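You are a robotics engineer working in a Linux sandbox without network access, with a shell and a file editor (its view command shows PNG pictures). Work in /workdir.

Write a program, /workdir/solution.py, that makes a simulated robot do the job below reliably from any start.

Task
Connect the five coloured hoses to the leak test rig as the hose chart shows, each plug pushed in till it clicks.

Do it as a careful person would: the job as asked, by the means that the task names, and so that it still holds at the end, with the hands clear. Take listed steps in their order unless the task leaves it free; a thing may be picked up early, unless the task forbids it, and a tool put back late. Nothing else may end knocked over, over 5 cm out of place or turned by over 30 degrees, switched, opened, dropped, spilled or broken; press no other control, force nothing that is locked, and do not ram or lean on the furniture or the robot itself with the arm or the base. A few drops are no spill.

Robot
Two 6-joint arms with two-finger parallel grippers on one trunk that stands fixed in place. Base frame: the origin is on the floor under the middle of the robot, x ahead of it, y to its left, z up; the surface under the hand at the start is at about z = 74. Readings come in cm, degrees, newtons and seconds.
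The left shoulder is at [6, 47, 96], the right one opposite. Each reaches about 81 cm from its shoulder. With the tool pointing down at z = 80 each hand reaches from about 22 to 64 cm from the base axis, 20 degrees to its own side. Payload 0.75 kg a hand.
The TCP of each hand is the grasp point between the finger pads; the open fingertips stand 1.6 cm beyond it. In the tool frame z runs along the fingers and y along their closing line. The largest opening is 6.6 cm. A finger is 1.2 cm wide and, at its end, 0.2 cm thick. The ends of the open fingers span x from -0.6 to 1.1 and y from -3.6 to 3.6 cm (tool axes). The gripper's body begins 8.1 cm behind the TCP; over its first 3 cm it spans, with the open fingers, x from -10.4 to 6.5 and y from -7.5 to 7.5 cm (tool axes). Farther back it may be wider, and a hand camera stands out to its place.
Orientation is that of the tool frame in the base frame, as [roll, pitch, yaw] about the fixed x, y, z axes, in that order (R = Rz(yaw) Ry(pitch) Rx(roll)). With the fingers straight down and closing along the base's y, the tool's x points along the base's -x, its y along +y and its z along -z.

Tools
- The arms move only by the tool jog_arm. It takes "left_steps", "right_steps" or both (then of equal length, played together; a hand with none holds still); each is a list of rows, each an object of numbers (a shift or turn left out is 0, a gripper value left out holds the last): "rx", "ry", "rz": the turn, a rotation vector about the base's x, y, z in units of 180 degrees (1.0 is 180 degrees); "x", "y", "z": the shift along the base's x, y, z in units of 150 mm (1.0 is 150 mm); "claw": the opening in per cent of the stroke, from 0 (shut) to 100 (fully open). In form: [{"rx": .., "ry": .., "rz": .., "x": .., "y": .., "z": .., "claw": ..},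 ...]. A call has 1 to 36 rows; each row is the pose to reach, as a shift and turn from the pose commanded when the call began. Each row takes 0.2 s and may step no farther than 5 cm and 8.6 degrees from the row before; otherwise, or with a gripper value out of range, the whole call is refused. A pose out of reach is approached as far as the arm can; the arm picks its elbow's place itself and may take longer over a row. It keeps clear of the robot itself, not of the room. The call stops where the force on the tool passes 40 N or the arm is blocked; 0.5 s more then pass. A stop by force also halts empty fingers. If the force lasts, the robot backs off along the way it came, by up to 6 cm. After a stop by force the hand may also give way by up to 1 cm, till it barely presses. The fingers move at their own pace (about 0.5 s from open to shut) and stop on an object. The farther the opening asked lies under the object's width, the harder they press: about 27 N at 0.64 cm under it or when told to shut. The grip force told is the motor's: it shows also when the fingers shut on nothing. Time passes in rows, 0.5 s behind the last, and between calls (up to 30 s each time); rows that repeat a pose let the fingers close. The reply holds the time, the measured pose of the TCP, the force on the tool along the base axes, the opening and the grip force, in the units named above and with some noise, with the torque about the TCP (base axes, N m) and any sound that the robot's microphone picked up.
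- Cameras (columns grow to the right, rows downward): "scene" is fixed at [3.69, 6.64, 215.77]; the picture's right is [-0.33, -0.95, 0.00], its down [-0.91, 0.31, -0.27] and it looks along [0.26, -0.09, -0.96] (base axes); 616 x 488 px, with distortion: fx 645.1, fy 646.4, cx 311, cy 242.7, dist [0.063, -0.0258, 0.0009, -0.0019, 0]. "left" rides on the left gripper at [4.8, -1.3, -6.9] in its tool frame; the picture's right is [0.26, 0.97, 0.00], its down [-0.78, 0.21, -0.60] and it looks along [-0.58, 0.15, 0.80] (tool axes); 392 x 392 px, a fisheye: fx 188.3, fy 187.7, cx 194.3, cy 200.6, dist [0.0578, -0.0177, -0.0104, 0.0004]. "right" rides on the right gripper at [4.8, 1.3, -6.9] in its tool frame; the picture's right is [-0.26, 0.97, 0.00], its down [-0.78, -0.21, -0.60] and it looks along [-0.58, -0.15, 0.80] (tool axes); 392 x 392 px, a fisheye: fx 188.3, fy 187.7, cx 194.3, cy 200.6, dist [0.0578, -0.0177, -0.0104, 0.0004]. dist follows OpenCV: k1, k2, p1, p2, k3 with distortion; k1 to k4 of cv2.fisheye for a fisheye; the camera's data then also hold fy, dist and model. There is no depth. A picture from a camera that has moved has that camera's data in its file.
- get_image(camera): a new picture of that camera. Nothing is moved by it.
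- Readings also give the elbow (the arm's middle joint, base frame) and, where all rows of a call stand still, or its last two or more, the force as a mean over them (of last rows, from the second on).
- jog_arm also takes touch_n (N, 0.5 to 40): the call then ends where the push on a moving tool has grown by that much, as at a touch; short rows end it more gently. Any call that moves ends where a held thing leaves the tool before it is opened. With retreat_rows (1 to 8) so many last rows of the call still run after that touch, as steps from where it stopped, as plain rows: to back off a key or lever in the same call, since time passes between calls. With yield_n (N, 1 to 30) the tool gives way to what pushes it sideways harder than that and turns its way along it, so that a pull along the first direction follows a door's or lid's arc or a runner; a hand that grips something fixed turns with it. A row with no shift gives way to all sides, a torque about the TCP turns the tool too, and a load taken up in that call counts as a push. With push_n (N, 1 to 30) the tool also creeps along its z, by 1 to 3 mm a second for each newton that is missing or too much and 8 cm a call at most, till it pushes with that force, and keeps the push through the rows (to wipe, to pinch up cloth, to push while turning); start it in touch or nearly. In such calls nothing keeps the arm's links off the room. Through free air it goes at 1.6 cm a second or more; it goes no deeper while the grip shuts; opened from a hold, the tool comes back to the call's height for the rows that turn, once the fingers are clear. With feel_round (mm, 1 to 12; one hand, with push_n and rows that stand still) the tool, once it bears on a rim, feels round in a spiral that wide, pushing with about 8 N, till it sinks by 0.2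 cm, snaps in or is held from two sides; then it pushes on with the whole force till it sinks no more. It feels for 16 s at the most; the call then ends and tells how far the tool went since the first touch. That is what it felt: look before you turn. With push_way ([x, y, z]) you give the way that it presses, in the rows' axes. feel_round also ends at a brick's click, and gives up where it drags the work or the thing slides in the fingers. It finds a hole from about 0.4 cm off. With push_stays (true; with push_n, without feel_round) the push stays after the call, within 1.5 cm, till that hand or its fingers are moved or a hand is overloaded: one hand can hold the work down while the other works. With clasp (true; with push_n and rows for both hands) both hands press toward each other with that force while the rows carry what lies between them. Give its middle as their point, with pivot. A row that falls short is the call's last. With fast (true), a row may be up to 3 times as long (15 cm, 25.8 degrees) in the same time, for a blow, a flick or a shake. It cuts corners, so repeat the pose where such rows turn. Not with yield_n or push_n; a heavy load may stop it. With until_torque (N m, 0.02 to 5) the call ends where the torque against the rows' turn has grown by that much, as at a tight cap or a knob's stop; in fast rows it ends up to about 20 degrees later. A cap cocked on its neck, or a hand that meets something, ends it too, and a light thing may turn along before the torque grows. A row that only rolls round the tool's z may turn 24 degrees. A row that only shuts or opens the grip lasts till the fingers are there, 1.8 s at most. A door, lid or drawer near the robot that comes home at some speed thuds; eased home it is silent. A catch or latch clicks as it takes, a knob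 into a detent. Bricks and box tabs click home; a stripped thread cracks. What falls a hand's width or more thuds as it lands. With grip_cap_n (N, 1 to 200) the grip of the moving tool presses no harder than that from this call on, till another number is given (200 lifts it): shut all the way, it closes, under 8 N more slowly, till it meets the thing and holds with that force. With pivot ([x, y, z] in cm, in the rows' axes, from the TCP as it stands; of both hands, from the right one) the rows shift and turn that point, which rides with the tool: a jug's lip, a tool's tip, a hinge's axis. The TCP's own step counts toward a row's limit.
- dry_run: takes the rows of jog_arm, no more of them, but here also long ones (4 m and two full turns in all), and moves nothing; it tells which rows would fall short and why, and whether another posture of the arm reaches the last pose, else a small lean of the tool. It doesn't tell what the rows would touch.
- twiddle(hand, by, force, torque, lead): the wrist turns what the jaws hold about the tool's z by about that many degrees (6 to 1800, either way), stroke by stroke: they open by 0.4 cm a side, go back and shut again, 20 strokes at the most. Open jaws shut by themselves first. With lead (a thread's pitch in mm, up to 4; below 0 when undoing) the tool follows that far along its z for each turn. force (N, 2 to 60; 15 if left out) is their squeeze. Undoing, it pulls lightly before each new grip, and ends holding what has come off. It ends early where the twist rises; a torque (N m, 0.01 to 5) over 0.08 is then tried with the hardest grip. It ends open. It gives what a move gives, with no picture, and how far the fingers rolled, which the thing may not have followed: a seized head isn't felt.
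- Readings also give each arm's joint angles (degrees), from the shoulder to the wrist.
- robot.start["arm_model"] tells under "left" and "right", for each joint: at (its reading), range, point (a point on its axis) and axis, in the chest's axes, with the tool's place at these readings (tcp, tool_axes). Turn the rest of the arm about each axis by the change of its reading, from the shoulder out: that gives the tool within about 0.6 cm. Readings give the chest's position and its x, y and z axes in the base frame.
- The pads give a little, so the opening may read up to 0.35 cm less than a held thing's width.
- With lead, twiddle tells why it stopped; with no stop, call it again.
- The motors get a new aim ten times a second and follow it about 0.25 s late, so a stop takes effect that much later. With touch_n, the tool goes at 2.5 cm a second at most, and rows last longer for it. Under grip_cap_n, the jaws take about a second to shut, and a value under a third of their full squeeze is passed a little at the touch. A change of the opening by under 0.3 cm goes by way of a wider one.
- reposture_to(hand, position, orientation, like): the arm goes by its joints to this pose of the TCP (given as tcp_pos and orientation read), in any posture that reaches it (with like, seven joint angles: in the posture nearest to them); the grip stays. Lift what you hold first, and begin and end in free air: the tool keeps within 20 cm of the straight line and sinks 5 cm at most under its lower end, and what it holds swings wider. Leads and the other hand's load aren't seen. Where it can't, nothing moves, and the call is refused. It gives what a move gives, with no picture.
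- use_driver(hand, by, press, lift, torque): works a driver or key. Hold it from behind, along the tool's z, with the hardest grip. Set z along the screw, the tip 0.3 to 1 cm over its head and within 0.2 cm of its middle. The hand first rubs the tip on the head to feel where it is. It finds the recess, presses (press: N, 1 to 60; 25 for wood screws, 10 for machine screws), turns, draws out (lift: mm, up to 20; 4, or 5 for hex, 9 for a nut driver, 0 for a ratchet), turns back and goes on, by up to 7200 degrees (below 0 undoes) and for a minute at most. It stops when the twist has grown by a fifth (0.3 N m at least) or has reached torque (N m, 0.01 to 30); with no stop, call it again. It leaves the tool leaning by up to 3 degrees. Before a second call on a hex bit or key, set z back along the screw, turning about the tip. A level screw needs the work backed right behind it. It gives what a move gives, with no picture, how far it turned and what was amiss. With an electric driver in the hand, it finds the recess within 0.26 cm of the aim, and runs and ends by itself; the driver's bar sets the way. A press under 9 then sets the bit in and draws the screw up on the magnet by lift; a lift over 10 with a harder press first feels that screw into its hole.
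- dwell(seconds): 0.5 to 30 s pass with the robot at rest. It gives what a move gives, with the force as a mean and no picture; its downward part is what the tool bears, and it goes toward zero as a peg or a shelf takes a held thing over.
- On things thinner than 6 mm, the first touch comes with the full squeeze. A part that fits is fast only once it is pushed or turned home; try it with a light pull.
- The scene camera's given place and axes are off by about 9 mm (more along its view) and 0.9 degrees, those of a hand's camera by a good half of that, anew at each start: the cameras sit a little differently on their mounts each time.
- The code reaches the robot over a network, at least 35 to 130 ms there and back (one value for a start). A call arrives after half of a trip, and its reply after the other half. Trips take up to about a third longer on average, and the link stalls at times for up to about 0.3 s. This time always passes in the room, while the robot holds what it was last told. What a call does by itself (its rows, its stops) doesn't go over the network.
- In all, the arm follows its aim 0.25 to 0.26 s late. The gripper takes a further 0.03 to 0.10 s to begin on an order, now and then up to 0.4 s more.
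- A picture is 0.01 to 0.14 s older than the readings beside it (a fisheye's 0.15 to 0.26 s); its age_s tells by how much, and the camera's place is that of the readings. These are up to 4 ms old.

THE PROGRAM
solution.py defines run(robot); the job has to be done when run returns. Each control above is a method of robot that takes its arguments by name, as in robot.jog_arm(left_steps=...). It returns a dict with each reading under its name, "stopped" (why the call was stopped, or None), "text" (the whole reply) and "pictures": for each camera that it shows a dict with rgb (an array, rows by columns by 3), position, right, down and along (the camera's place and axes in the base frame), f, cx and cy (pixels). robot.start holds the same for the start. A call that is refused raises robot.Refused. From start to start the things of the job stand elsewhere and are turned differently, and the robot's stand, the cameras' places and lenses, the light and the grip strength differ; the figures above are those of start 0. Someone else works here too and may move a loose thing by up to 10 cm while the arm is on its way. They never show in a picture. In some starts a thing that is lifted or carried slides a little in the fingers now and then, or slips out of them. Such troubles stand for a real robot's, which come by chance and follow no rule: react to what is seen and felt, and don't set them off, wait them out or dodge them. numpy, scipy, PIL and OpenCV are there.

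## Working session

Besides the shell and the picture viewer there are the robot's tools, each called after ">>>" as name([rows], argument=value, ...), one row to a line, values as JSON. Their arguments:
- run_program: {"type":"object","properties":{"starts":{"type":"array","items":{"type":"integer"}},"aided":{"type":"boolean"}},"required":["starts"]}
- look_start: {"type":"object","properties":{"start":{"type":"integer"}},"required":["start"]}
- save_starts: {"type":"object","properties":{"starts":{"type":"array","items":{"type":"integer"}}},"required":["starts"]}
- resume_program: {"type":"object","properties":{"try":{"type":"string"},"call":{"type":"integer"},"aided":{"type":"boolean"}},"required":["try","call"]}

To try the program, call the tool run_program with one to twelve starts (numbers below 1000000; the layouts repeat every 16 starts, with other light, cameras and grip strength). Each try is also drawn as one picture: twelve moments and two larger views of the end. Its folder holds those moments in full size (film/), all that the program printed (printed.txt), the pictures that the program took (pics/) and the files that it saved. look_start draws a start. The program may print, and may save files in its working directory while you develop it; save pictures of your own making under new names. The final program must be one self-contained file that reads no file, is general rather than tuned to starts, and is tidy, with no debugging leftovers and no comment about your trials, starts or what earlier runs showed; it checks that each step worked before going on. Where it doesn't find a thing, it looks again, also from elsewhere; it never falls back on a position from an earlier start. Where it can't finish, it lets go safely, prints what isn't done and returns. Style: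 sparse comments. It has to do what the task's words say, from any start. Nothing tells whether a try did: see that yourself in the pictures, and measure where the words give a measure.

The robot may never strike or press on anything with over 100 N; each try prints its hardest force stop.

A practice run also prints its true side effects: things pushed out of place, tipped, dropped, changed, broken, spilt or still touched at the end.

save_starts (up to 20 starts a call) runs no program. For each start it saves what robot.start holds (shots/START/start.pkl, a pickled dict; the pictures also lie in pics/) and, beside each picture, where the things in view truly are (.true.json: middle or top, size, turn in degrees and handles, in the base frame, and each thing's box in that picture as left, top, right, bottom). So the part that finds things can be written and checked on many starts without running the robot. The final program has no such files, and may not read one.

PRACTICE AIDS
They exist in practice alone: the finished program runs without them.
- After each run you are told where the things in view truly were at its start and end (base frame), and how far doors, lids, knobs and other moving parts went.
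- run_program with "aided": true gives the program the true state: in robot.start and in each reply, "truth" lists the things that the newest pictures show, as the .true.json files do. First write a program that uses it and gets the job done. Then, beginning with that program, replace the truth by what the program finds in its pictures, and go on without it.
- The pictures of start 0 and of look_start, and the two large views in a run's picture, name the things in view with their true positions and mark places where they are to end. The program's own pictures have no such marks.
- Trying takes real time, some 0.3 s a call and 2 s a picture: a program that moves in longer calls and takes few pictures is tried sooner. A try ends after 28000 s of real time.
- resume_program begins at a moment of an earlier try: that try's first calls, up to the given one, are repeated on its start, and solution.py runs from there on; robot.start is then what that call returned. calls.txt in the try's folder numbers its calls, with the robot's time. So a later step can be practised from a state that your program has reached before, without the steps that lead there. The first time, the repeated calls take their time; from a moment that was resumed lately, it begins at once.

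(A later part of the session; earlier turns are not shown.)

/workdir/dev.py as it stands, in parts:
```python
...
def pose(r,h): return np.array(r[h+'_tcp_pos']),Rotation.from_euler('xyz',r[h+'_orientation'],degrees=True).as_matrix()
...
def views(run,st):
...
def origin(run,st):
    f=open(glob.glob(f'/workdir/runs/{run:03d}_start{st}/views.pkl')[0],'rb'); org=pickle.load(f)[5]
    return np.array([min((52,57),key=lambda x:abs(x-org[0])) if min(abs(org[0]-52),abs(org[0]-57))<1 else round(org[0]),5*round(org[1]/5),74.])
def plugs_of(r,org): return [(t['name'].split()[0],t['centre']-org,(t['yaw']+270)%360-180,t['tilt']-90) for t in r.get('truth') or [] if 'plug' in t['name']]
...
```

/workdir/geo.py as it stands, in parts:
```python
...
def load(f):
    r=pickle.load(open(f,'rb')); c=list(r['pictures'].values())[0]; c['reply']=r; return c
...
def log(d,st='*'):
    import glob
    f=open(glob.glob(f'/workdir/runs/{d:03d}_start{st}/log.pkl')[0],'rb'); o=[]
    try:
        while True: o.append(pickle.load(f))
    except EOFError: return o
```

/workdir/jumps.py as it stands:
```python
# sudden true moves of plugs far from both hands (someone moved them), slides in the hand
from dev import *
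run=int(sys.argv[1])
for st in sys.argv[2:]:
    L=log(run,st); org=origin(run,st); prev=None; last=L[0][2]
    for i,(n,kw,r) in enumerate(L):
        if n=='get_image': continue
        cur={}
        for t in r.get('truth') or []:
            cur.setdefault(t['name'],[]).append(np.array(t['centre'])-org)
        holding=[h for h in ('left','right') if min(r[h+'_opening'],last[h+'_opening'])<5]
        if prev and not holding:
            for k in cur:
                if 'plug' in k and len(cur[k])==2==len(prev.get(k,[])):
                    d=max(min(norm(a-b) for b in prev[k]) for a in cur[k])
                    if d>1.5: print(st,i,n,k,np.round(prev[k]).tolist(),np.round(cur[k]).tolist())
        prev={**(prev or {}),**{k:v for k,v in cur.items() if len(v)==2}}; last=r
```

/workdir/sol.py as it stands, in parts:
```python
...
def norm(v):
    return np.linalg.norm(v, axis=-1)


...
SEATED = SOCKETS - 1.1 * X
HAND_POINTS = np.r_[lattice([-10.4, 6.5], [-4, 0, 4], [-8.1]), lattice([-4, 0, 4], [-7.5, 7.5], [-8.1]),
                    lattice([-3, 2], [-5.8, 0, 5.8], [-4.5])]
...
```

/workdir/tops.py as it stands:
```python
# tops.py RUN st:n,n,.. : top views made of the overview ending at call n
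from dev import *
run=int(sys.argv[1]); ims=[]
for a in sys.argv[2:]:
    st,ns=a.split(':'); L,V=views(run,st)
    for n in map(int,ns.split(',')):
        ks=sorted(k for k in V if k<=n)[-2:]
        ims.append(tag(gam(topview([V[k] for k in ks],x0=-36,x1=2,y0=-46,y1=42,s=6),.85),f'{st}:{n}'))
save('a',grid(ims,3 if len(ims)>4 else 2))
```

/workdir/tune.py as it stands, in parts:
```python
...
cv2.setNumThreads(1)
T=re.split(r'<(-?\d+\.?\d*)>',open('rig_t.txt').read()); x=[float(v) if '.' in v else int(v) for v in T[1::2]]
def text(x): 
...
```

View /workdir/v/a.png

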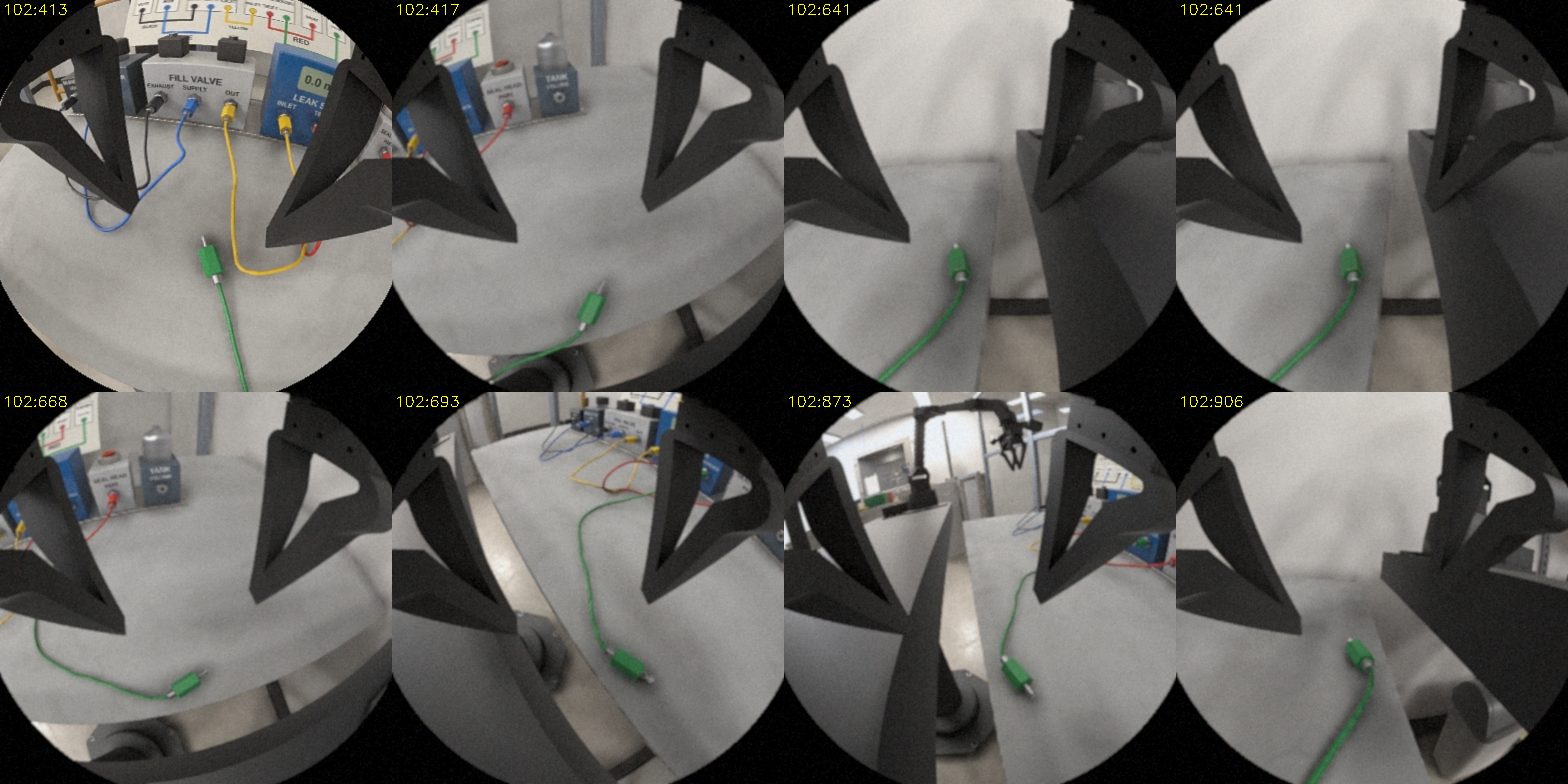

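```bash
cd /workdir && cat jl.py calls.py; python jl.py 14 102:688-706 102:866-900
```

```text
# jl.py RUN st:a-b : joint level log (commanded change, achieved change, lag)
from dev import *
run=int(sys.argv[1])
def joints(run,st):
    L=log(run,st); rb=types.SimpleNamespace(start=L[0][2]); A={h:Arm(rb,h) for h in('left','right')}; o={}
    for i,(n,kw,r) in enumerate(L):
        if n=='reposture_to': a=A[kw['hand']]; a.read(r); a.aim=np.array(kw['position']),Rotation.from_euler('xyz',kw['orientation'],degrees=True).as_matrix(); a.astray=False
        elif n=='jog_arm':
            h='left' if 'left_steps' in kw else 'right'; a=A[h]; w=kw[h+'_steps'][-1]; a.read(r)
            a.aim=a.aim[0]+15*np.array([w[k] for k in 'xyz']),turn(np.pi*np.array([w['r'+k] for k in 'xyz']))@a.aim[1]
            if r['stopped']: a.aim=a.slack(); a.astray=True
        else: continue
        o[i]=types.SimpleNamespace(h=a.side,p=a.p,R=a.R,q=a.q/DEG,c=(a.q+a.sag+a.lag())/DEG,F=a.force,op=a.opening,bad=a.astray,rows=len(kw.get(a.side+'_steps',[])))
    return L,o
if __name__=='__main__':
  for a in sys.argv[2:]:
    st,ns=a.split(':'); lo,hi=map(int,ns.split('-')); L,J=joints(run,st); org=origin(run,st); last=None; print('start',st)
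    for i,j in J.items():
        if lo<=i<=hi:
            t=min(plugs_of(L[i][2],org),key=lambda t:norm(t[1]+org-j.p)); print(i,j.p-org,t[1].round(1),'dq',(j.q-last.q).round(1),'lag',(j.c-j.q).round(1),j.F.round())
        last=j
# calls.py run st:a-b ...
from dev import *
run=int(sys.argv[1])
for a in sys.argv[2:]:
    st,ns=a.split(':'); L=log(run,st); a,b=map(int,ns.split('-')); print('start',st); aim={}
    for i,(n,kw,r) in enumerate(L[:b+1]):
        if n=='reposture_to': aim[kw['hand']]=np.array(kw['position'])
        if n!='jog_arm': continue
        h='left' if 'left_steps' in kw else 'right'; w=kw[h+'_steps'][-1]; p,R=pose(r,h); aim[h]=aim.get(h,p)+15*np.array([w[k] for k in 'xyz'])
        T=[t for t in r.get('truth') or [] if 'plug' in t['name']]; t=min(T,key=lambda t:norm(t['centre']-p)) if T else None
        if i>=a: print(i,h[0],len(kw[h+'_steps']),p,(aim[h]-p).round(1),np.round(r[h+'_orientation']),'F',np.round(r[h+'_force']),r[h+'_opening'],*((t['centre'],t['yaw']+90,t['tilt']-90) if t else ()),r.get('heard') or '','STOP' if r['stopped'] else '')
        if r['stopped']: aim[h]=p
start 102
688 [-30.39 -31.53  14.6 ] [-32.7 -30.8   0.8] dq [24.2 -5.6  5.1  1.   2.  24.1] lag [ -5.5   6.1   3.8  -1.2 -11.3  -3.4] [ 6.  4. -2.]
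691 [-34.31 -26.64  10.66] [-32.7 -30.8   0.8] dq [ 13.6   7.    1.5  -0.5  -7.9 -57.9] lag [ -5.9   7.6   3.3  -2.  -11.3  -3.2] [-0.  2.  3.]
694 [-34.32 -26.81  10.46] [-32.7 -30.8   0.8] dq [-0.1  0.3  0.2 -0.2 -0.1 -0.2] lag [ -5.8   7.3   3.1  -1.8 -11.1  -2.9] [1. 2. 2.]
695 [-34.94 -27.59   5.57] [-32.7 -30.8   0.8] dq [ -0.3   7.2   4.4  -0.6 -11.8   1.2] lag [ -6.2   9.6   1.5  -2.9 -11.5  -1.9] [1. 2. 3.]
696 [-34.87 -27.69   5.52] [-32.7 -30.8   0.8] dq [-0.2  0.1  0.  -0.1 -0.   0. ] lag [ -5.9   9.5   1.5  -2.9 -11.5  -1.9] [-0.  1.  3.]
697 [-34.54 -27.47   4.73] [-32.7 -30.8   0.8] dq [-0.2  1.8 -0.3 -0.4 -2.   0.3] lag [ -5.7   9.5   0.7  -3.4 -11.4  -1.2] [-2. -5.  3.]
698 [-34.32 -27.23   4.79] [-32.7 -30.8   0.8] dq [-0.   0.1 -0.4 -0.2 -0.   0.2] lag [ -5.7   9.4   0.7  -3.8 -11.4  -0.9] [-5. -5.  2.]
699 [-34.11 -27.1    4.77] [-32.7 -30.8   0.8] dq [-0.   0.1 -0.  -0.5 -0.6  0.4] lag [ -5.7   9.4   0.5  -3.8 -10.8  -0.8] [-2. -3.  2.]
700 [-33.97 -27.02   3.95] [-32.7 -30.8   0.8] dq [ 0.1  1.7 -0.  -0.8 -1.9  0.9] lag [ -5.7   9.7   0.5  -4.  -11.   -0.7] [-2. -2.  3.]
701 [-34.   -27.04   3.88] [-32.7 -30.8   0.8] dq [-0.   0.1  0.1  0.1 -0.1 -0.1] lag [ -5.7   9.6   0.4  -4.1 -10.9  -0.6] [-0. -0.  1.]
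702 [-34.02 -27.03   3.88] [-32.7 -30.8   0.8] dq [ 0. -0.  0.  0. -0.  0.] lag [ -5.7   9.6   0.4  -4.1 -10.9  -0.7] [-3. -2.  3.]
703 [-33.96 -26.87  14.16] [-32.7 -30.8   0.8] dq [  1.5 -15.6  -7.3   0.9  25.6  -1.6] lag [ -5.1   4.8   3.9  -1.5 -11.2  -3.1] [ 1. -1. -5.]
704 [-16.19 -21.78  21.04] [ -2.3 -24.5   5. ] dq [-13.2  17.7 -38.2  -4.9  13.1  57.9] lag [-4.   2.8  4.1 -0.6 -9.  -1. ] [-7. -6. -2.]
start 102
868 [-30.33 -32.11  15.29] [-32.7 -30.8   0.8] dq [ -1.6 -22.3  41.5   5.3 -15.4   0.5] lag [ -6.3   7.1   4.9  -1.2 -13.8  -3.8] [ 4.  6. -1.]
871 [-35.69 -32.94  11.34] [-32.7 -30.8   0.8] dq [ -18.2   -6.4   20.2   39.2  -15.8 -145.8] lag [ -7.5  16.6   1.1  13.1 -11.2 -23.8] [2. 0. 3.]
874 [-35.77 -33.02  11.2 ] [-32.7 -30.8   0.8] dq [ 0.   0.2  0.2 -0.1 -0.2  0.2] lag [ -7.5  16.5   1.   13.2 -11.  -24. ] [-0. -2.  1.]
875 [-35.77 -30.61   6.37] [-32.7 -30.8   0.8] dq [  7.9  13.6   0.6  12.8 -14.5  -9.3] lag [ -7.   17.   -1.   25.7  -6.5 -35.6] [2. 1. 4.]
876 [-35.79 -30.66   6.32] [-32.7 -30.8   0.8] dq [-0.   0.1  0.  -0.1 -0.   0. ] lag [ -7.   16.9  -1.   25.8  -6.5 -35.6] [ 1. -1.  2.]
877 [-35.84 -30.77   6.13] [-32.7 -30.8   0.8] dq [-0.   0.4  0.  -0.1 -0.2  0.1] lag [ 0.  -1.2 -0.6 -0.  -0.   0. ] [ 2.  0. -5.]
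878 [-35.84 -30.77   6.13] [-32.7 -30.8   0.8] dq [-0.   0.  -0.  -0.   0.  -0.1] lag [ 0.  -1.3 -0.6  0.  -0.   0.1] [ 2. -0. -5.]
879 [-34.62 -32.37  12.09] [-32.7 -30.8   0.8] dq [ -7.4 -13.7  -3.5 -13.5  16.4  10. ] lag [-0.5 -1.1 -1.1  0.3 -0.3 -0.1] [-1.  1. -6.]
880 [-14.26 -20.61  18.45] [ -2.3 -24.5   5. ] dq [ 19.8  33.2 -60.2 -47.5  24.3 144.4] lag [ 0.5  0.9 -3.5 -0.9  2.   0.3] [-7. -7. -1.]
881 [-16.41 -20.55  19.95] [ -2.3 -24.5   5. ] dq [ 0.  -4.9  3.9  4.6 -1.   1.1] lag [-0.2 -1.7 -0.   0.3 -0.2  0.3] [8. 8. 0.]
886 [ -6.06 -38.1    7.4 ] [ -2.3 -24.5   5. ] dq [-29.1  18.   -3.7   6.4  -8.5 -27.8] lag [-0.2 -0.3 -1.   0.1  0.2 -0.5] [-10.  -2.   1.]
889 [ -6.13 -39.1    8.19] [ -2.3 -24.5   5. ] dq [-0.7 -1.1  0.3 -1.4  1.  -0.7] lag [-0.3 -2.1  0.4 -0.1 -0.2 -0.4] [11.  3. -3.]
892 [-21.26 -38.65   9.91] [-32.7 -30.8   0.8] dq [  6.8 -23.8  35.7  -0.9 -11.7   8.4] lag [ 0.5 -1.5  0.4 -0.2 -0.4  0.4] [ 8.  1. -3.]
895 [ -5.53 -26.91   8.77] [ -2.3 -24.5   5. ] dq [  6.7  31.  -50.3   1.8  20.    3.9] lag [ 0.3 -0.3 -1.2  0.3  0.3  0.1] [-10.  -6.   1.]
898 [-20.17 -26.21  10.34] [-32.7 -30.8   0.8] dq [ 10.9 -21.9  35.   -0.8 -13.1  13.4] lag [ 0.5 -1.5 -0.1 -0.3  0.   0.6] [ 7.  5. -3.]
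```

View /workdir/runs/014_start102/film.png

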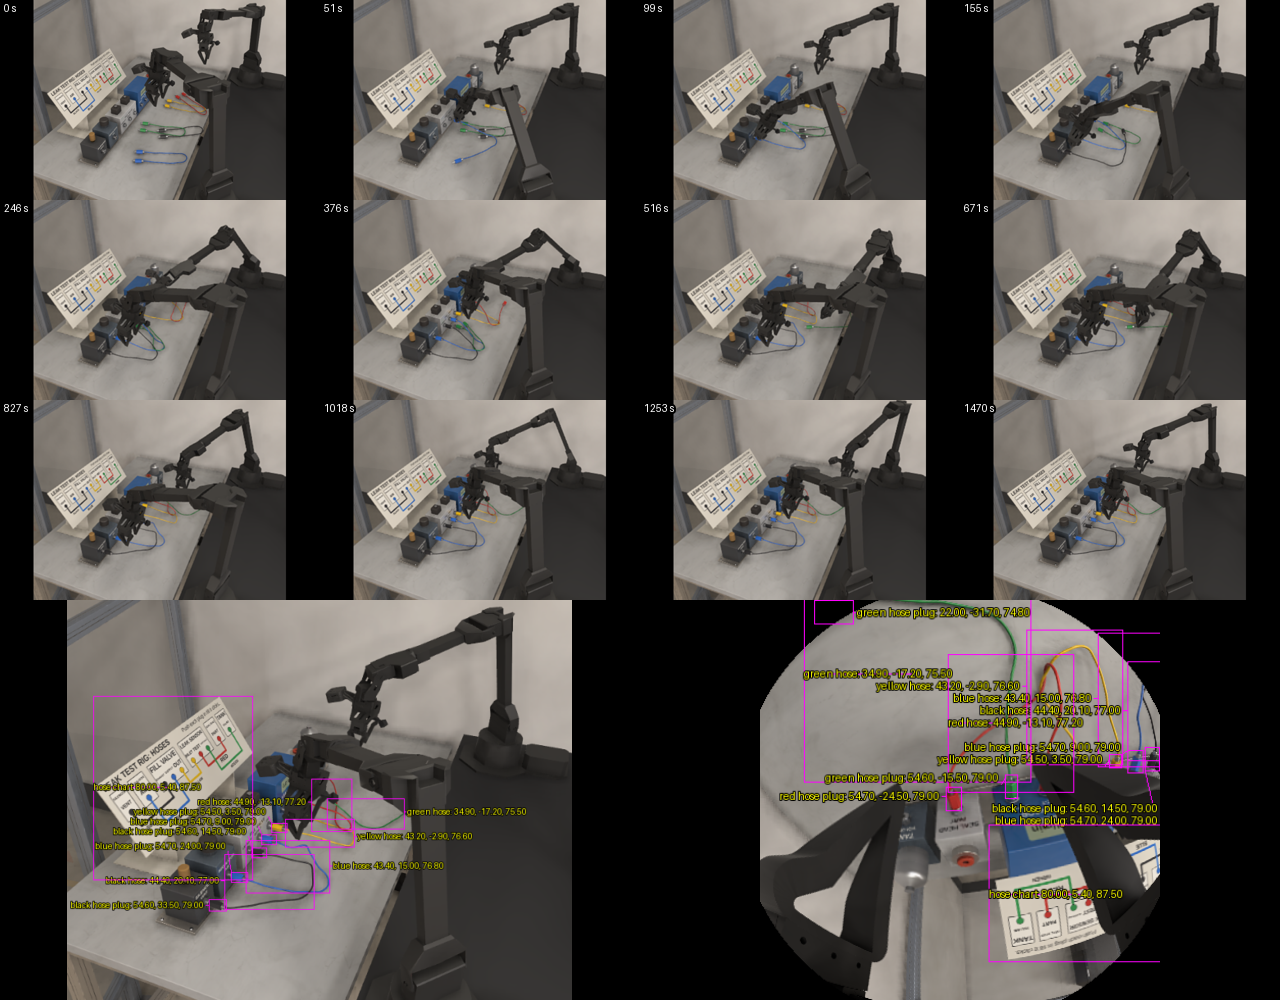

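```bash
cd /workdir && cat > t43.py <<'E'
from dev import *
import re,collections
C=collections.Counter(); ex={}
for run in map(int,sys.argv[1:]):
  for d in glob.glob(f'runs/{run:03d}_start*'):
    st=d.split('start')[1]; L=log(run,st)
    for i,(n,kw,r) in enumerate(L):
        if n in('jog_arm','reposture_to'):
            for line in r['text'].split('\n'):
                k=re.sub(r'-?\d+\.?\d*','#',line).replace('left','H').replace('right','H'); C[k]+=1; ex.setdefault(k,[]).append((run,st,i,line))
for k,c in C.most_common():
    print(c,k[:60] if c>500 else (ex[k][0][3][:330],[e[:3] for e in ex[k][:6]]))
E
python t43.py 13 14
```

```text
15282 H_tcp_pos: [#, #, #]
15282 H_orientation: [#, #, #]
15282 H_force: [#, #, #]
15282 H_ft_torque: [#, #, #]
15282 H_opening: #
15282 H_grip_force: #
15282 H_joint angles: [#, #, #, #, #, #, #]
15282 H_elbow: [#, #, #]
7641 clock: #
7641 chest position: [#, #, #]
7641 chest axes: [[#, #, #], [#, #, #], [#, #, #]]
7566 H joints allow a turn about the tool's z of: [#, #]
2076 H_mean force: [#, #, #]
1534 stops so far: #, the hardest at # N
240 ('heard: snap', [(13, '12', 51), (13, '12', 83), (13, '12', 115), (13, '12', 150), (13, '12', 222), (13, '12', 253)])
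121 ('stops so far: 1', [(13, '8', 545), (13, '8', 546), (13, '8', 547), (13, '8', 548), (13, '8', 549), (13, '8', 550)])
15 ('stopped in row 3 (left hand): the force on the tool passed its limit at 40 N (the readings are from after the stop); the commanded pose is now the measured one', [(13, '12', 39), (13, '14', 504), (13, '3', 70), (13, '3', 297), (13, '8', 673), (13, '8', 795)])
10 ('stopped in row 5 (right hand): the held thing left the tool; the commanded pose is now the measured one', [(13, '8', 998), (14, '110', 322), (14, '102', 245), (14, '102', 335), (14, '102', 400), (14, '104', 131)])
7 ("right hand out of reach, approached as far as the arm can: row 9 (row 9: the arm would meet the robot's body; short by 1.4 cm and 0.0 degrees)", [(14, '102', 418), (14, '102', 643), (14, '102', 645), (14, '102', 648), (14, '102', 859), (14, '102', 998)])
3 ('stopped in row 2 (right hand): the arm was blocked; the commanded pose is now the measured one', [(13, '8', 545), (13, '6', 237), (13, '5', 430)])
1 ('heard: pop', [(13, '8', 883)])
1 ('heard: thud', [(14, '102', 335)])
1 ("stopped in row 2 (right hand): the arm was blocked (arm near the robot's body); the commanded pose is now the measured one", [(14, '102', 877)])
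```

```bash
cd /workdir && python calls.py 14 102:333-338 102:244-247 102:399-402 104:130-132 104:154-156 104:290-292 100:199-201 100:256-258 110:320-324| cut -c1-190; python - <<'E'
from dev import *
for st,i in ((102,335),(104,291),(100,257),(102,245),(102,400),(104,131),(104,155),(100,200)):
    L=log(14,st); kw=L[i][1]; rows=list(kw.values())[0]; print(st,i,len(rows),[round(L[k][2]['clock'],1) for k in range(i-3,i+1) if 'clock' in L[k][2]])
for st in (0,1,2,6,9,13):
    L=log(11,st); print(st,[(i,r['heard']) for i,(n,kw,r) in enumerate(L) if r.get('heard') and r['heard']!='snap'])
E
python acts.py 11 2:480-760
```

```text
start 102
335 r 27 [ 37.83 -43.54  84.87] [ 0.1 -0.1  0.4] [174.  42. 136.] F [1. 0. 2.] 0.0 [22.5, -38.6, 74.8] -78.0 0 thud STOP
336 r 1 [ 37.92 -43.46  84.9 ] [-0.1 -0.1 -0. ] [174.  42. 137.] F [1. 1. 1.] 2.79 [22.5, -38.6, 74.8] -78.0 0  
337 r 4 [ 35.85 -41.67  88.11] [-0.3 -0.1  0. ] [174.  42. 136.] F [ 7.  3. -4.] 2.79 [22.5, -38.6, 74.8] -78.0 0  
338 r 8 [ 39.69 -20.05  95.61] [-0.   0.3  0.4] [-179.   11. -179.] F [-7. -6. -2.] 6.59 [54.7, -24.5, 79.0] 0.0 -1  
start 102
244 r 7 [ 40.59 -16.78  83.58] [0.3 0.8 2. ] [176.  34.  94.] F [ 1. -2. -5.] 0.0 [41.3, -19.0, 74.8] -86.0 0  
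245 r 14 [ 40.78 -16.61  83.79] [10.6  7.1 -2.3] [175.  34.  95.] F [2. 2. 0.] 0.0 [41.3, -19.0, 74.8] -86.0 0  STOP
246 r 1 [ 40.62 -16.71  83.85] [ 0.2  0.1 -0.1] [176.  34.  95.] F [-1. -2. -0.] 2.79 [41.3, -19.0, 74.8] -86.0 0  
247 r 3 [ 40.17 -14.96  87.08] [-0.   0.4 -0.2] [176.  34.  94.] F [ -8. -12.   1.] 2.79 [41.3, -19.0, 74.8] -86.0 0  
start 102
400 r 12 [35.33  1.99 83.13] [ 15.  -15.6  -2.1] [-179.   36. -136.] F [-1. -3. -0.] 0.0 [36.1, 1.8, 74.8] 30.0 0  STOP
401 r 1 [35.37  2.08 83.19] [-0.  -0.1 -0.1] [-179.   36. -135.] F [0. 1. 0.] 2.79 [36.1, 1.8, 74.8] 30.0 0  
402 r 4 [33.86  0.49 86.28] [-0.5 -0.   0.6] [-179.   36. -136.] F [ 4.  9. -5.] 2.79 [36.1, 1.8, 74.8] 30.0 0  
start 104
130 r 7 [ 42.59 -12.99  83.6 ] [0.3 0.8 2.1] [-178.   33.  149.] F [ 1. -0. -5.] 0.0 [45.9, -12.3, 74.8] -30.0 0  
131 r 9 [ 42.8  -12.39  83.82] [ 8.8 13.  -2.1] [-179.   32.  150.] F [2. 3. 0.] 0.0 [45.9, -12.3, 74.8] -30.0 0  STOP
132 r 1 [ 42.76 -12.51  83.83] [ 0.   0.1 -0. ] [-179.   32.  150.] F [2. 2. 2.] 2.79 [45.9, -12.3, 74.8] -30.0 0  
start 104
154 r 7 [ 43.77 -10.99  83.59] [0.3 1.  2.2] [-177.   37.  156.] F [ 0.  0. -5.] 0.0 [45.9, -11.1, 74.8] -30.0 0  
155 r 8 [ 43.79 -10.88  83.66] [ 7.9 11.9 -1.5] [-177.   37.  156.] F [ 1.  0. -1.] 0.0 [45.9, -11.1, 74.8] -30.0 0  STOP
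156 r 1 [ 43.83 -10.85  83.62] [-0. -0.  0.] [-178.   37.  156.] F [4. 6. 0.] 2.79 [45.9, -11.1, 74.8] -30.0 0  
start 104
291 l 18 [37.46  6.28 82.41] [-0.3 -3.5  2. ] [-177.   28.  150.] F [ 6. -9. -4.] 0.0 [45.8, 4.0, 74.8] 11.0 0  STOP
292 l 1 [37.51  6.4  82.43] [-0.  -0.1 -0. ] [-178.   28.  149.] F [ 5. -6. -3.] 2.79 [45.8, 4.0, 74.8] 11.0 0  
start 100
200 l 10 [37.39 22.14 82.89] [13.3 -3.6 -2.5] [-167.   23.  135.] F [-3.  3.  2.] 0.0 [37.6, 20.6, 74.8] -67.0 0  STOP
201 l 1 [37.44 22.12 82.91] [-0.  0. -0.] [-167.   24.  134.] F [-2.  2.  0.] 2.81 [37.6, 20.6, 74.8] -67.0 0  
start 100
256 r 7 [ 48.75 -13.63  83.07] [0.4 0.9 2. ] [-178.   38. -174.] F [ 2.  1. -5.] 0.0 [50.0, -12.3, 74.8] 12.0 0  
257 r 17 [ 48.61 -13.49  83.01] [-10.8  29.3   1.4] [-178.   38. -175.] F [ 1.  0. -0.] 0.0 [50.0, -12.3, 74.8] 12.0 0  STOP
258 r 1 [ 48.72 -13.54  83.11] [-0.1  0.  -0.1] [-178.   38. -174.] F [1. 0. 1.] 2.81 [50.0, -12.3, 74.8] 12.0 0  
start 110
320 r 2 [50.54 -0.82 77.1 ] [ 1.2 -0.9  0.6] [165.  34. 169.] F [-2.  1.  5.] 2.96 [52.6, -0.8, 74.9] 0.0 2  
321 r 2 [51.04 -0.59 76.67] [ 1.4 -0.7  0.5] [164.  35. 169.] F [-12. -10.   8.] 2.98 [52.9, -0.5, 75.0] -2.0 6  
322 r 1 [51.76 -0.7  77.09] [ 0.7 -0.6  0.1] [164.  35. 168.] F [-1. -2.  1.] 0.0 [54.4, -1.1, 74.9] -19.0 4  STOP
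323 r 1 [51.58 -0.5  77.13] [ 0.2 -0.2 -0. ] [164.  35. 168.] F [ 2.  2. -0.] 2.77 [54.4, -1.1, 74.9] -17.0 4  
324 r 8 [44.63 -2.49 86.49] [-0.4  0.   0.3] [164.  35. 168.] F [ 8. 11. -4.] 2.79 [54.7, -4.5, 79.0] 1.0 0  
102 335 27 [456.1, 457.1, 464.7]
104 291 18 [380.7, 381.8, 386.9]
100 257 17 [365.9, 366.9, 369.0, 369.9]
102 245 14 [329.1, 330.1, 332.1, 333.0]
102 400 12 [551.6, 552.7, 554.4]
104 131 9 [170.6, 171.5, 173.5, 174.4]
104 155 8 [203.8, 204.8, 206.7, 207.5]
100 200 10 [285.0, 286.2, 288.0]
0 [(159, 'pop')]
1 [(267, 'thud'), (538, 'thud'), (563, 'thud'), (586, 'thud'), (777, 'thud, thud'), (798, 'thud'), (845, 'thud'), (916, 'thud')]
2 [(1248, 'pop')]
6 []
9 [(207, 'pop')]
13 []
start 2x x OK g-.11 g-.10 g-.11 g-.16 g-.12 g- g.43 home(right, 6, 0.43) STOP@536 x g-.05 g-.06 g-.03 
555 red search g.37 home(right, 6, 0.37) STOP@571 x (0,-9,h-7) R[t40 h-6 r0 a-1.0] ! no longer there 
589 red search g.41 home(right, 6, 0.41) STOP@606 x ! it seemed to be 
634 red search g.36 home(right, 6, 0.36) STOP@652 x (0,-9,h-4) R[t40 h-4 r0 a-1.0] ! no longer there 
670 red search g.36 home(right, 6, 0.36) STOP@689 x ! it seemed to be 
702 yel search g-.51 home(left, 5, -0.51) STOP@721 x 
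731 red search g.34 home(right, 6, 0.34) STOP@745 x 
```

```bash
cd /workdir
python tops.py 14 104:275,299,334,381,434,491 97:317,354,426
```

```text
(no output)
```

View /workdir/v/a.png

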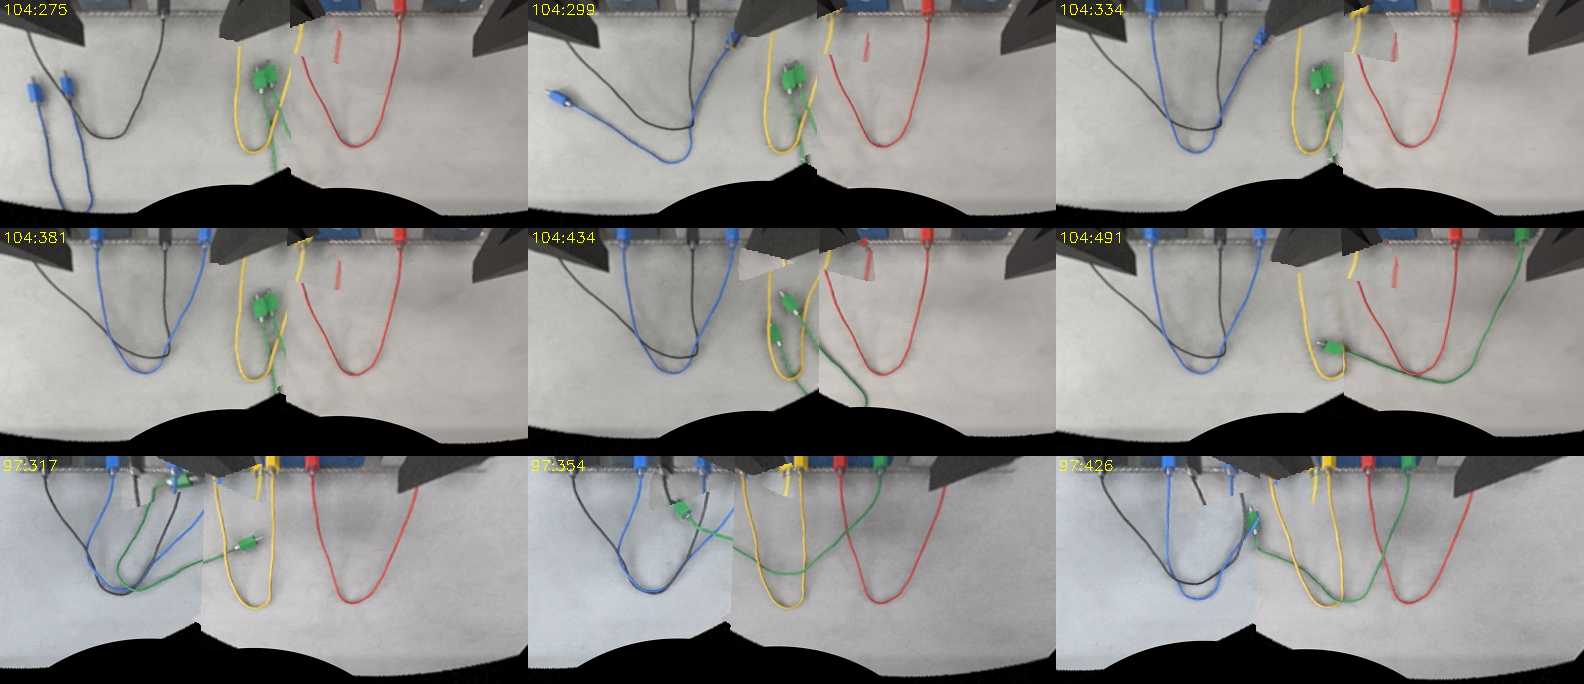

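```bash
cd /workdir && python calls.py 11 2:528-540 2:1244-1250 | cut -c1-170; python - <<'E'
from dev import *
for run,st in ((14,104),(14,97),(14,102)):
    L,V=views(run,st); org=origin(run,st); last=np.zeros(10); print(st)
    for i,(n,kw,r) in enumerate(L):
        for q in plugs_of(r,org):
            d=SEATED+[.03,0,.07]-q[1]; p=norm(d).argmin()
            if norm(d[p,1:])<.2 and abs(d[p,0])<.06 and last[p]==0: last[p]=1e-6
            elif last[p] and norm(d[p])<1 and abs(d[p,0]-last[p])>.05 and max(d[p,0],last[p])>.15: print(' ',i,p,round(d[p,0],1),end=';'); last[p]=d[p,0]+1e-6
    print()
E
```

```text
start 2
528 r 3 [53.51 -5.38 80.05] [0.5 0.5 1.3] [178.  34. 175.] F [-11. -11.   2.] 3.0 [54.4, -5.0, 79.0] 1.0 1  
529 r 1 [53.59 -5.26 80.1 ] [0.4 0.4 1.3] [178.  34. 175.] F [-10. -12.   3.] 3.0 [54.4, -5.0, 79.0] 1.0 1  
530 r 1 [53.58 -5.25 80.1 ] [0.5 0.4 1.3] [178.  34. 175.] F [-7. -8.  4.] 1.71 [54.4, -5.0, 78.9] 0.0 1  
531 r 1 [53.58 -5.26 80.1 ] [0.5 0.5 2.4] [178.  34. 176.] F [ 4.  4. -4.] 1.71 [54.4, -5.0, 78.9] 0.0 1  
532 r 2 [53.59 -5.27 80.09] [ 1.9 -0.6  3.1] [178.  34. 176.] F [-6.  0. -4.] 1.71 [54.4, -5.0, 79.0] 1.0 1  
533 r 2 [53.61 -5.28 80.06] [ 3.3 -1.7  3.7] [178.  34. 176.] F [ 0. 13. -4.] 1.71 [54.4, -5.0, 78.9] 1.0 2  
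534 r 2 [53.63 -5.26 80.05] [ 4.3 -2.7  2.9] [178.  34. 176.] F [-28. -17.   2.] 1.71 [54.4, -5.0, 78.9] 0.0 2  
535 r 2 [53.72 -5.26 80.03] [ 5.4 -3.7  3.3] [178.  34. 176.] F [-33. -15.   4.] 1.71 [54.5, -5.0, 78.9] 0.0 2  
536 r 2 [53.67 -5.26 80.06] [ 6.5 -4.7  3.7] [179.  34. 177.] F [-6. -4.  1.] 1.71 [54.4, -5.0, 78.9] 0.0 2  STOP
537 r 3 [53.64 -5.25 80.04] [ 0. -0.  0.] [179.  34. 177.] F [-4. -5.  1.] 1.71 [54.4, -5.0, 78.9] 0.0 2  
538 r 1 [53.69 -5.27 80.05] [-0.  0.  0.] [179.  34. 177.] F [-0. -0.  0.] 2.81 [54.4, -5.0, 78.9] 0.0 2  
539 r 6 [49.36 -5.25 85.9 ] [-0.5  0.1  0.8] [179.  34. 177.] F [ 9. 12. -3.] 2.81 [54.4, -5.0, 78.9] 1.0 2  
540 l 6 [40.14 19.92 94.98] [ 0.2 -0.3  0.9] [-180.   10.  177.] F [-6.  6. -2.] 6.6 [54.7, 19.5, 79.0] 1.0 0  
start 2
1244 r 2 [53.9  -5.22 80.04] [ 6.4 -4.7  3.7] [179.  35. 177.] F [-35. -14.   4.] 1.5 [54.6, -5.0, 78.9] -2.0 3  
1245 r 2 [53.83 -5.21 80.08] [ 7.6 -5.8  4.1] [179.  35. 177.] F [ 1.  7. -1.] 1.5 [54.6, -5.0, 78.9] -2.0 3  
1246 r 3 [53.57 -5.09 80.06] [0.7 0.6 1.9] [179.  34. 176.] F [ -1. -22.   9.] 1.51 [54.4, -4.9, 78.9] -4.0 3  
1247 r 1 [52.22 -4.1  79.19] [ 2.  -0.4  2.8] [180.  32. 177.] F [ -1. -17.   5.] 2.88 [54.2, -4.7, 78.9] -9.0 4  
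1248 r 6 [41.48  1.49 84.17] [ 6.1 -4.7  4.4] [ 180.   29. -178.] F [ 9. 14. -3.] 2.81 [54.7, 0.6, 79.0] -2.0 0 pop 
1249 l 6 [40.3  20.1  94.93] [0.2 0.1 2.7] [-180.    9.  178.] F [-6.  6. -2.] 6.6 [54.7, 19.5, 79.0] 1.0 0  
1250 r 5 [46.22 -6.49 84.96] [ 6.4 -4.8  3.1] [176.   4. 179.] F [-12. -10.  -0.] 6.6 [54.6, -10.5, 79.0] 0.0 1  
104
  291 2 0.2;
97
  417 2 0.2;
102
  373 4 0.2;
```

```bash
cd /workdir && python - <<'E'
from dev import *
L=log(14,102)
for i,(n,kw,r) in enumerate(L):
    if n=='jog_arm' and 'right_steps' in kw:
        p,R=pose(r,'right'); P=p+HAND_POINTS@R.T; k=P[:,0].argmin()
        t=[l for l in r['text'].split('\n') if 'reach' in l or 'stopped' in l]
        if t and p[0]<30 or P[k,0]<13.2: print(i,p,np.round(r['right_orientation']),P[k].round(1),HAND_POINTS[k],np.round(r['right_force']),t[0][-100:] if t else '')
for st in (97,98,100,102,103,104,105,106,108,109,110,111):
    print(st,log(14,st)[0][2]['chest position'],pickle.load(open(f'runs/014_start{st}/views.pkl','rb'))[5],end='; ')
E
python jumps.py 14 97 98 100 103 104 105 106 108 109 110 111
```

```text
418 [ 18.93 -25.02  85.52] [-179.   39.  142.] [  7.9 -25.5  89.4] [ 4.  -7.5 -8.1] [-1.  1.  4.]  as the arm can: row 9 (row 9: the arm would meet the robot's body; short by 1.4 cm and 0.0 degrees)
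429 [ 20.07 -27.09  85.07] [-177.   34.  142.] [  9.4 -27.8  89.8] [ 4.  -7.5 -8.1] [-8.  6. 24.] 
432 [ 20.06 -27.09  85.05] [-177.   34.  142.] [  9.3 -27.8  89.8] [ 4.  -7.5 -8.1] [-7.  6. 22.] 
433 [ 18.01 -25.97  89.71] [-176.   35.  142.] [  7.3 -26.4  94.6] [ 4.  -7.5 -8.1] [ 1. -1. -6.] 
639 [ 22.73 -25.5   83.71] [-179.   33.  111.] [ 13.  -20.9  88.4] [ 4.  -7.5 -8.1] [0. 3. 8.] 
642 [ 22.64 -25.66  83.36] [-179.   33.  112.] [ 13.  -21.   88.1] [ 4.  -7.5 -8.1] [-0. -0.  3.] 
643 [ 24.24 -28.84  78.29] [-178.   34.  112.] [ 14.6 -24.1  83.1] [ 4.  -7.5 -8.1] [-0.  2.  4.]  as the arm can: row 6 (row 6: the arm would meet the robot's body; short by 0.3 cm and 0.0 degrees)
645 [ 24.27 -28.91  78.25] [-178.   34.  111.] [ 14.7 -24.1  83. ] [ 4.  -7.5 -8.1] [-0.  2.  3.]  as the arm can: row 1 (row 1: the arm would meet the robot's body; short by 0.6 cm and 0.0 degrees)
648 [ 24.29 -29.01  78.2 ] [-178.   34.  111.] [ 14.7 -24.2  83. ] [ 4.  -7.5 -8.1] [-2.  1.  3.]  as the arm can: row 1 (row 1: the arm would meet the robot's body; short by 1.2 cm and 1.0 degrees)
669 [ 21.   -25.71  84.96] [-174.   40.  129.] [ 10.4 -23.   89.2] [ 4.  -7.5 -8.1] [-1.  2.  7.] 
672 [ 21.   -25.71  84.92] [-174.   40.  129.] [ 10.4 -23.   89.2] [ 4.  -7.5 -8.1] [-2.  2.  8.] 
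673 [ 19.9  -23.49  89.61] [-168.   41.  133.] [  9.5 -20.5  94.2] [ 4.  -7.5 -8.1] [ 1. -2. -6.] 
721 [ 22.47 -26.11  84.86] [-176.   36.  114.] [ 12.8 -21.3  89.4] [ 4.  -7.5 -8.1] [-0.  2.  3.] 
724 [ 22.46 -26.26  84.75] [-176.   36.  114.] [ 12.8 -21.5  89.3] [ 4.  -7.5 -8.1] [-0.  1.  2.] 
725 [ 21.75 -24.51  89.52] [-171.   38.  117.] [ 12.3 -19.5  94.2] [ 4.  -7.5 -8.1] [ 1. -1. -6.] 
785 [ 20.74 -26.41  84.87] [-173.   41.  130.] [ 10.1 -23.6  89.1] [ 4.  -7.5 -8.1] [-1.  2.  7.] 
788 [ 20.74 -26.41  84.84] [-173.   41.  130.] [ 10.1 -23.6  89.1] [ 4.  -7.5 -8.1] [-0.  6.  7.] 
789 [ 19.48 -24.93  89.55] [-165.   42.  134.] [  9.1 -21.7  94.1] [ 4.  -7.5 -8.1] [ 0. -1. -5.] 
859 [ 22.3  -28.41  78.69] [-178.    6.  107.] [ 14.  -25.8  86.6] [ 4.  -7.5 -8.1] [-3. -5.  3.]  as the arm can: row 1 (row 1: the arm would meet the robot's body; short by 0.9 cm and 0.0 degrees)
877 [ 21.16 -30.77  80.13] [178.  20. -82.] [ 13.9 -30.9  89.4] [-4.   7.5 -8.1] [ 2.  0. -5.] t hand): the arm was blocked (arm near the robot's body); the commanded pose is now the measured one
913 [ 26.3  -29.    77.16] [-168.   42.  104.] [ 18.5 -21.3  81.5] [ 4.  -7.5 -8.1] [-1. -2.  3.] its limit at 47 N (the readings are from after the stop); the commanded pose is now the measured one
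998 [ 23.51 -28.25  76.79] [-177.   -2. -110.] [ 14.8 -29.   84.6] [ 4.   7.5 -8.1] [1. 0. 4.]  as the arm can: row 2 (row 2: the arm would meet the robot's body; short by 0.3 cm and 0.0 degrees)
1001 [ 23.5  -28.27  76.76] [-177.   -2. -110.] [ 14.8 -29.   84.6] [ 4.   7.5 -8.1] [-1. -0.  3.]  as the arm can: row 1 (row 1: the arm would meet the robot's body; short by 1.0 cm and 0.0 degrees)
97 [0.01, 0.02, 96.01] [57.09 -9.19 74.  ]; 98 [0.01, -0.01, 96.01] [57.03  4.2  74.  ]; 100 [-0.01, -0.01, 96.0] [57.68  4.39 74.  ]; 102 [-0.0, -0.0, 96.0] [57.88  0.98 74.  ]; 103 [-0.0, -0.0, 95.98] [57.39  0.28 74.  ]; 104 [-0.01, 0.01, 96.01] [57.36  5.56 74.  ]; 105 [0.01, -0.0, 96.0] [51.89  4.62 74.  ]; 106 [-0.01, 0.01, 95.99] [52.93  0.22 74.  ]; 108 [0.01, 0.01, 96.0] [57.61  0.91 74.  ]; 109 [-0.01, 0.0, 96.0] [57.98 -5.07 74.  ]; 110 [-0.01, 0.0, 96.0] [57.38  0.58 74.  ]; 111 [-0.0, 0.02, 95.99] [57.52 -5.38 74.  ]; 97 286 jog_arm red hose plug [[-6.0, -10.0, 4.0], [-16.0, -34.0, 1.0]] [[-2.0, -10.0, 5.0], [-16.0, -34.0, 1.0]]
110 183 jog_arm red hose plug [[-6.0, -10.0, 4.0], [-12.0, -35.0, 1.0]] [[-2.0, -10.0, 5.0], [-12.0, -34.0, 1.0]]
```

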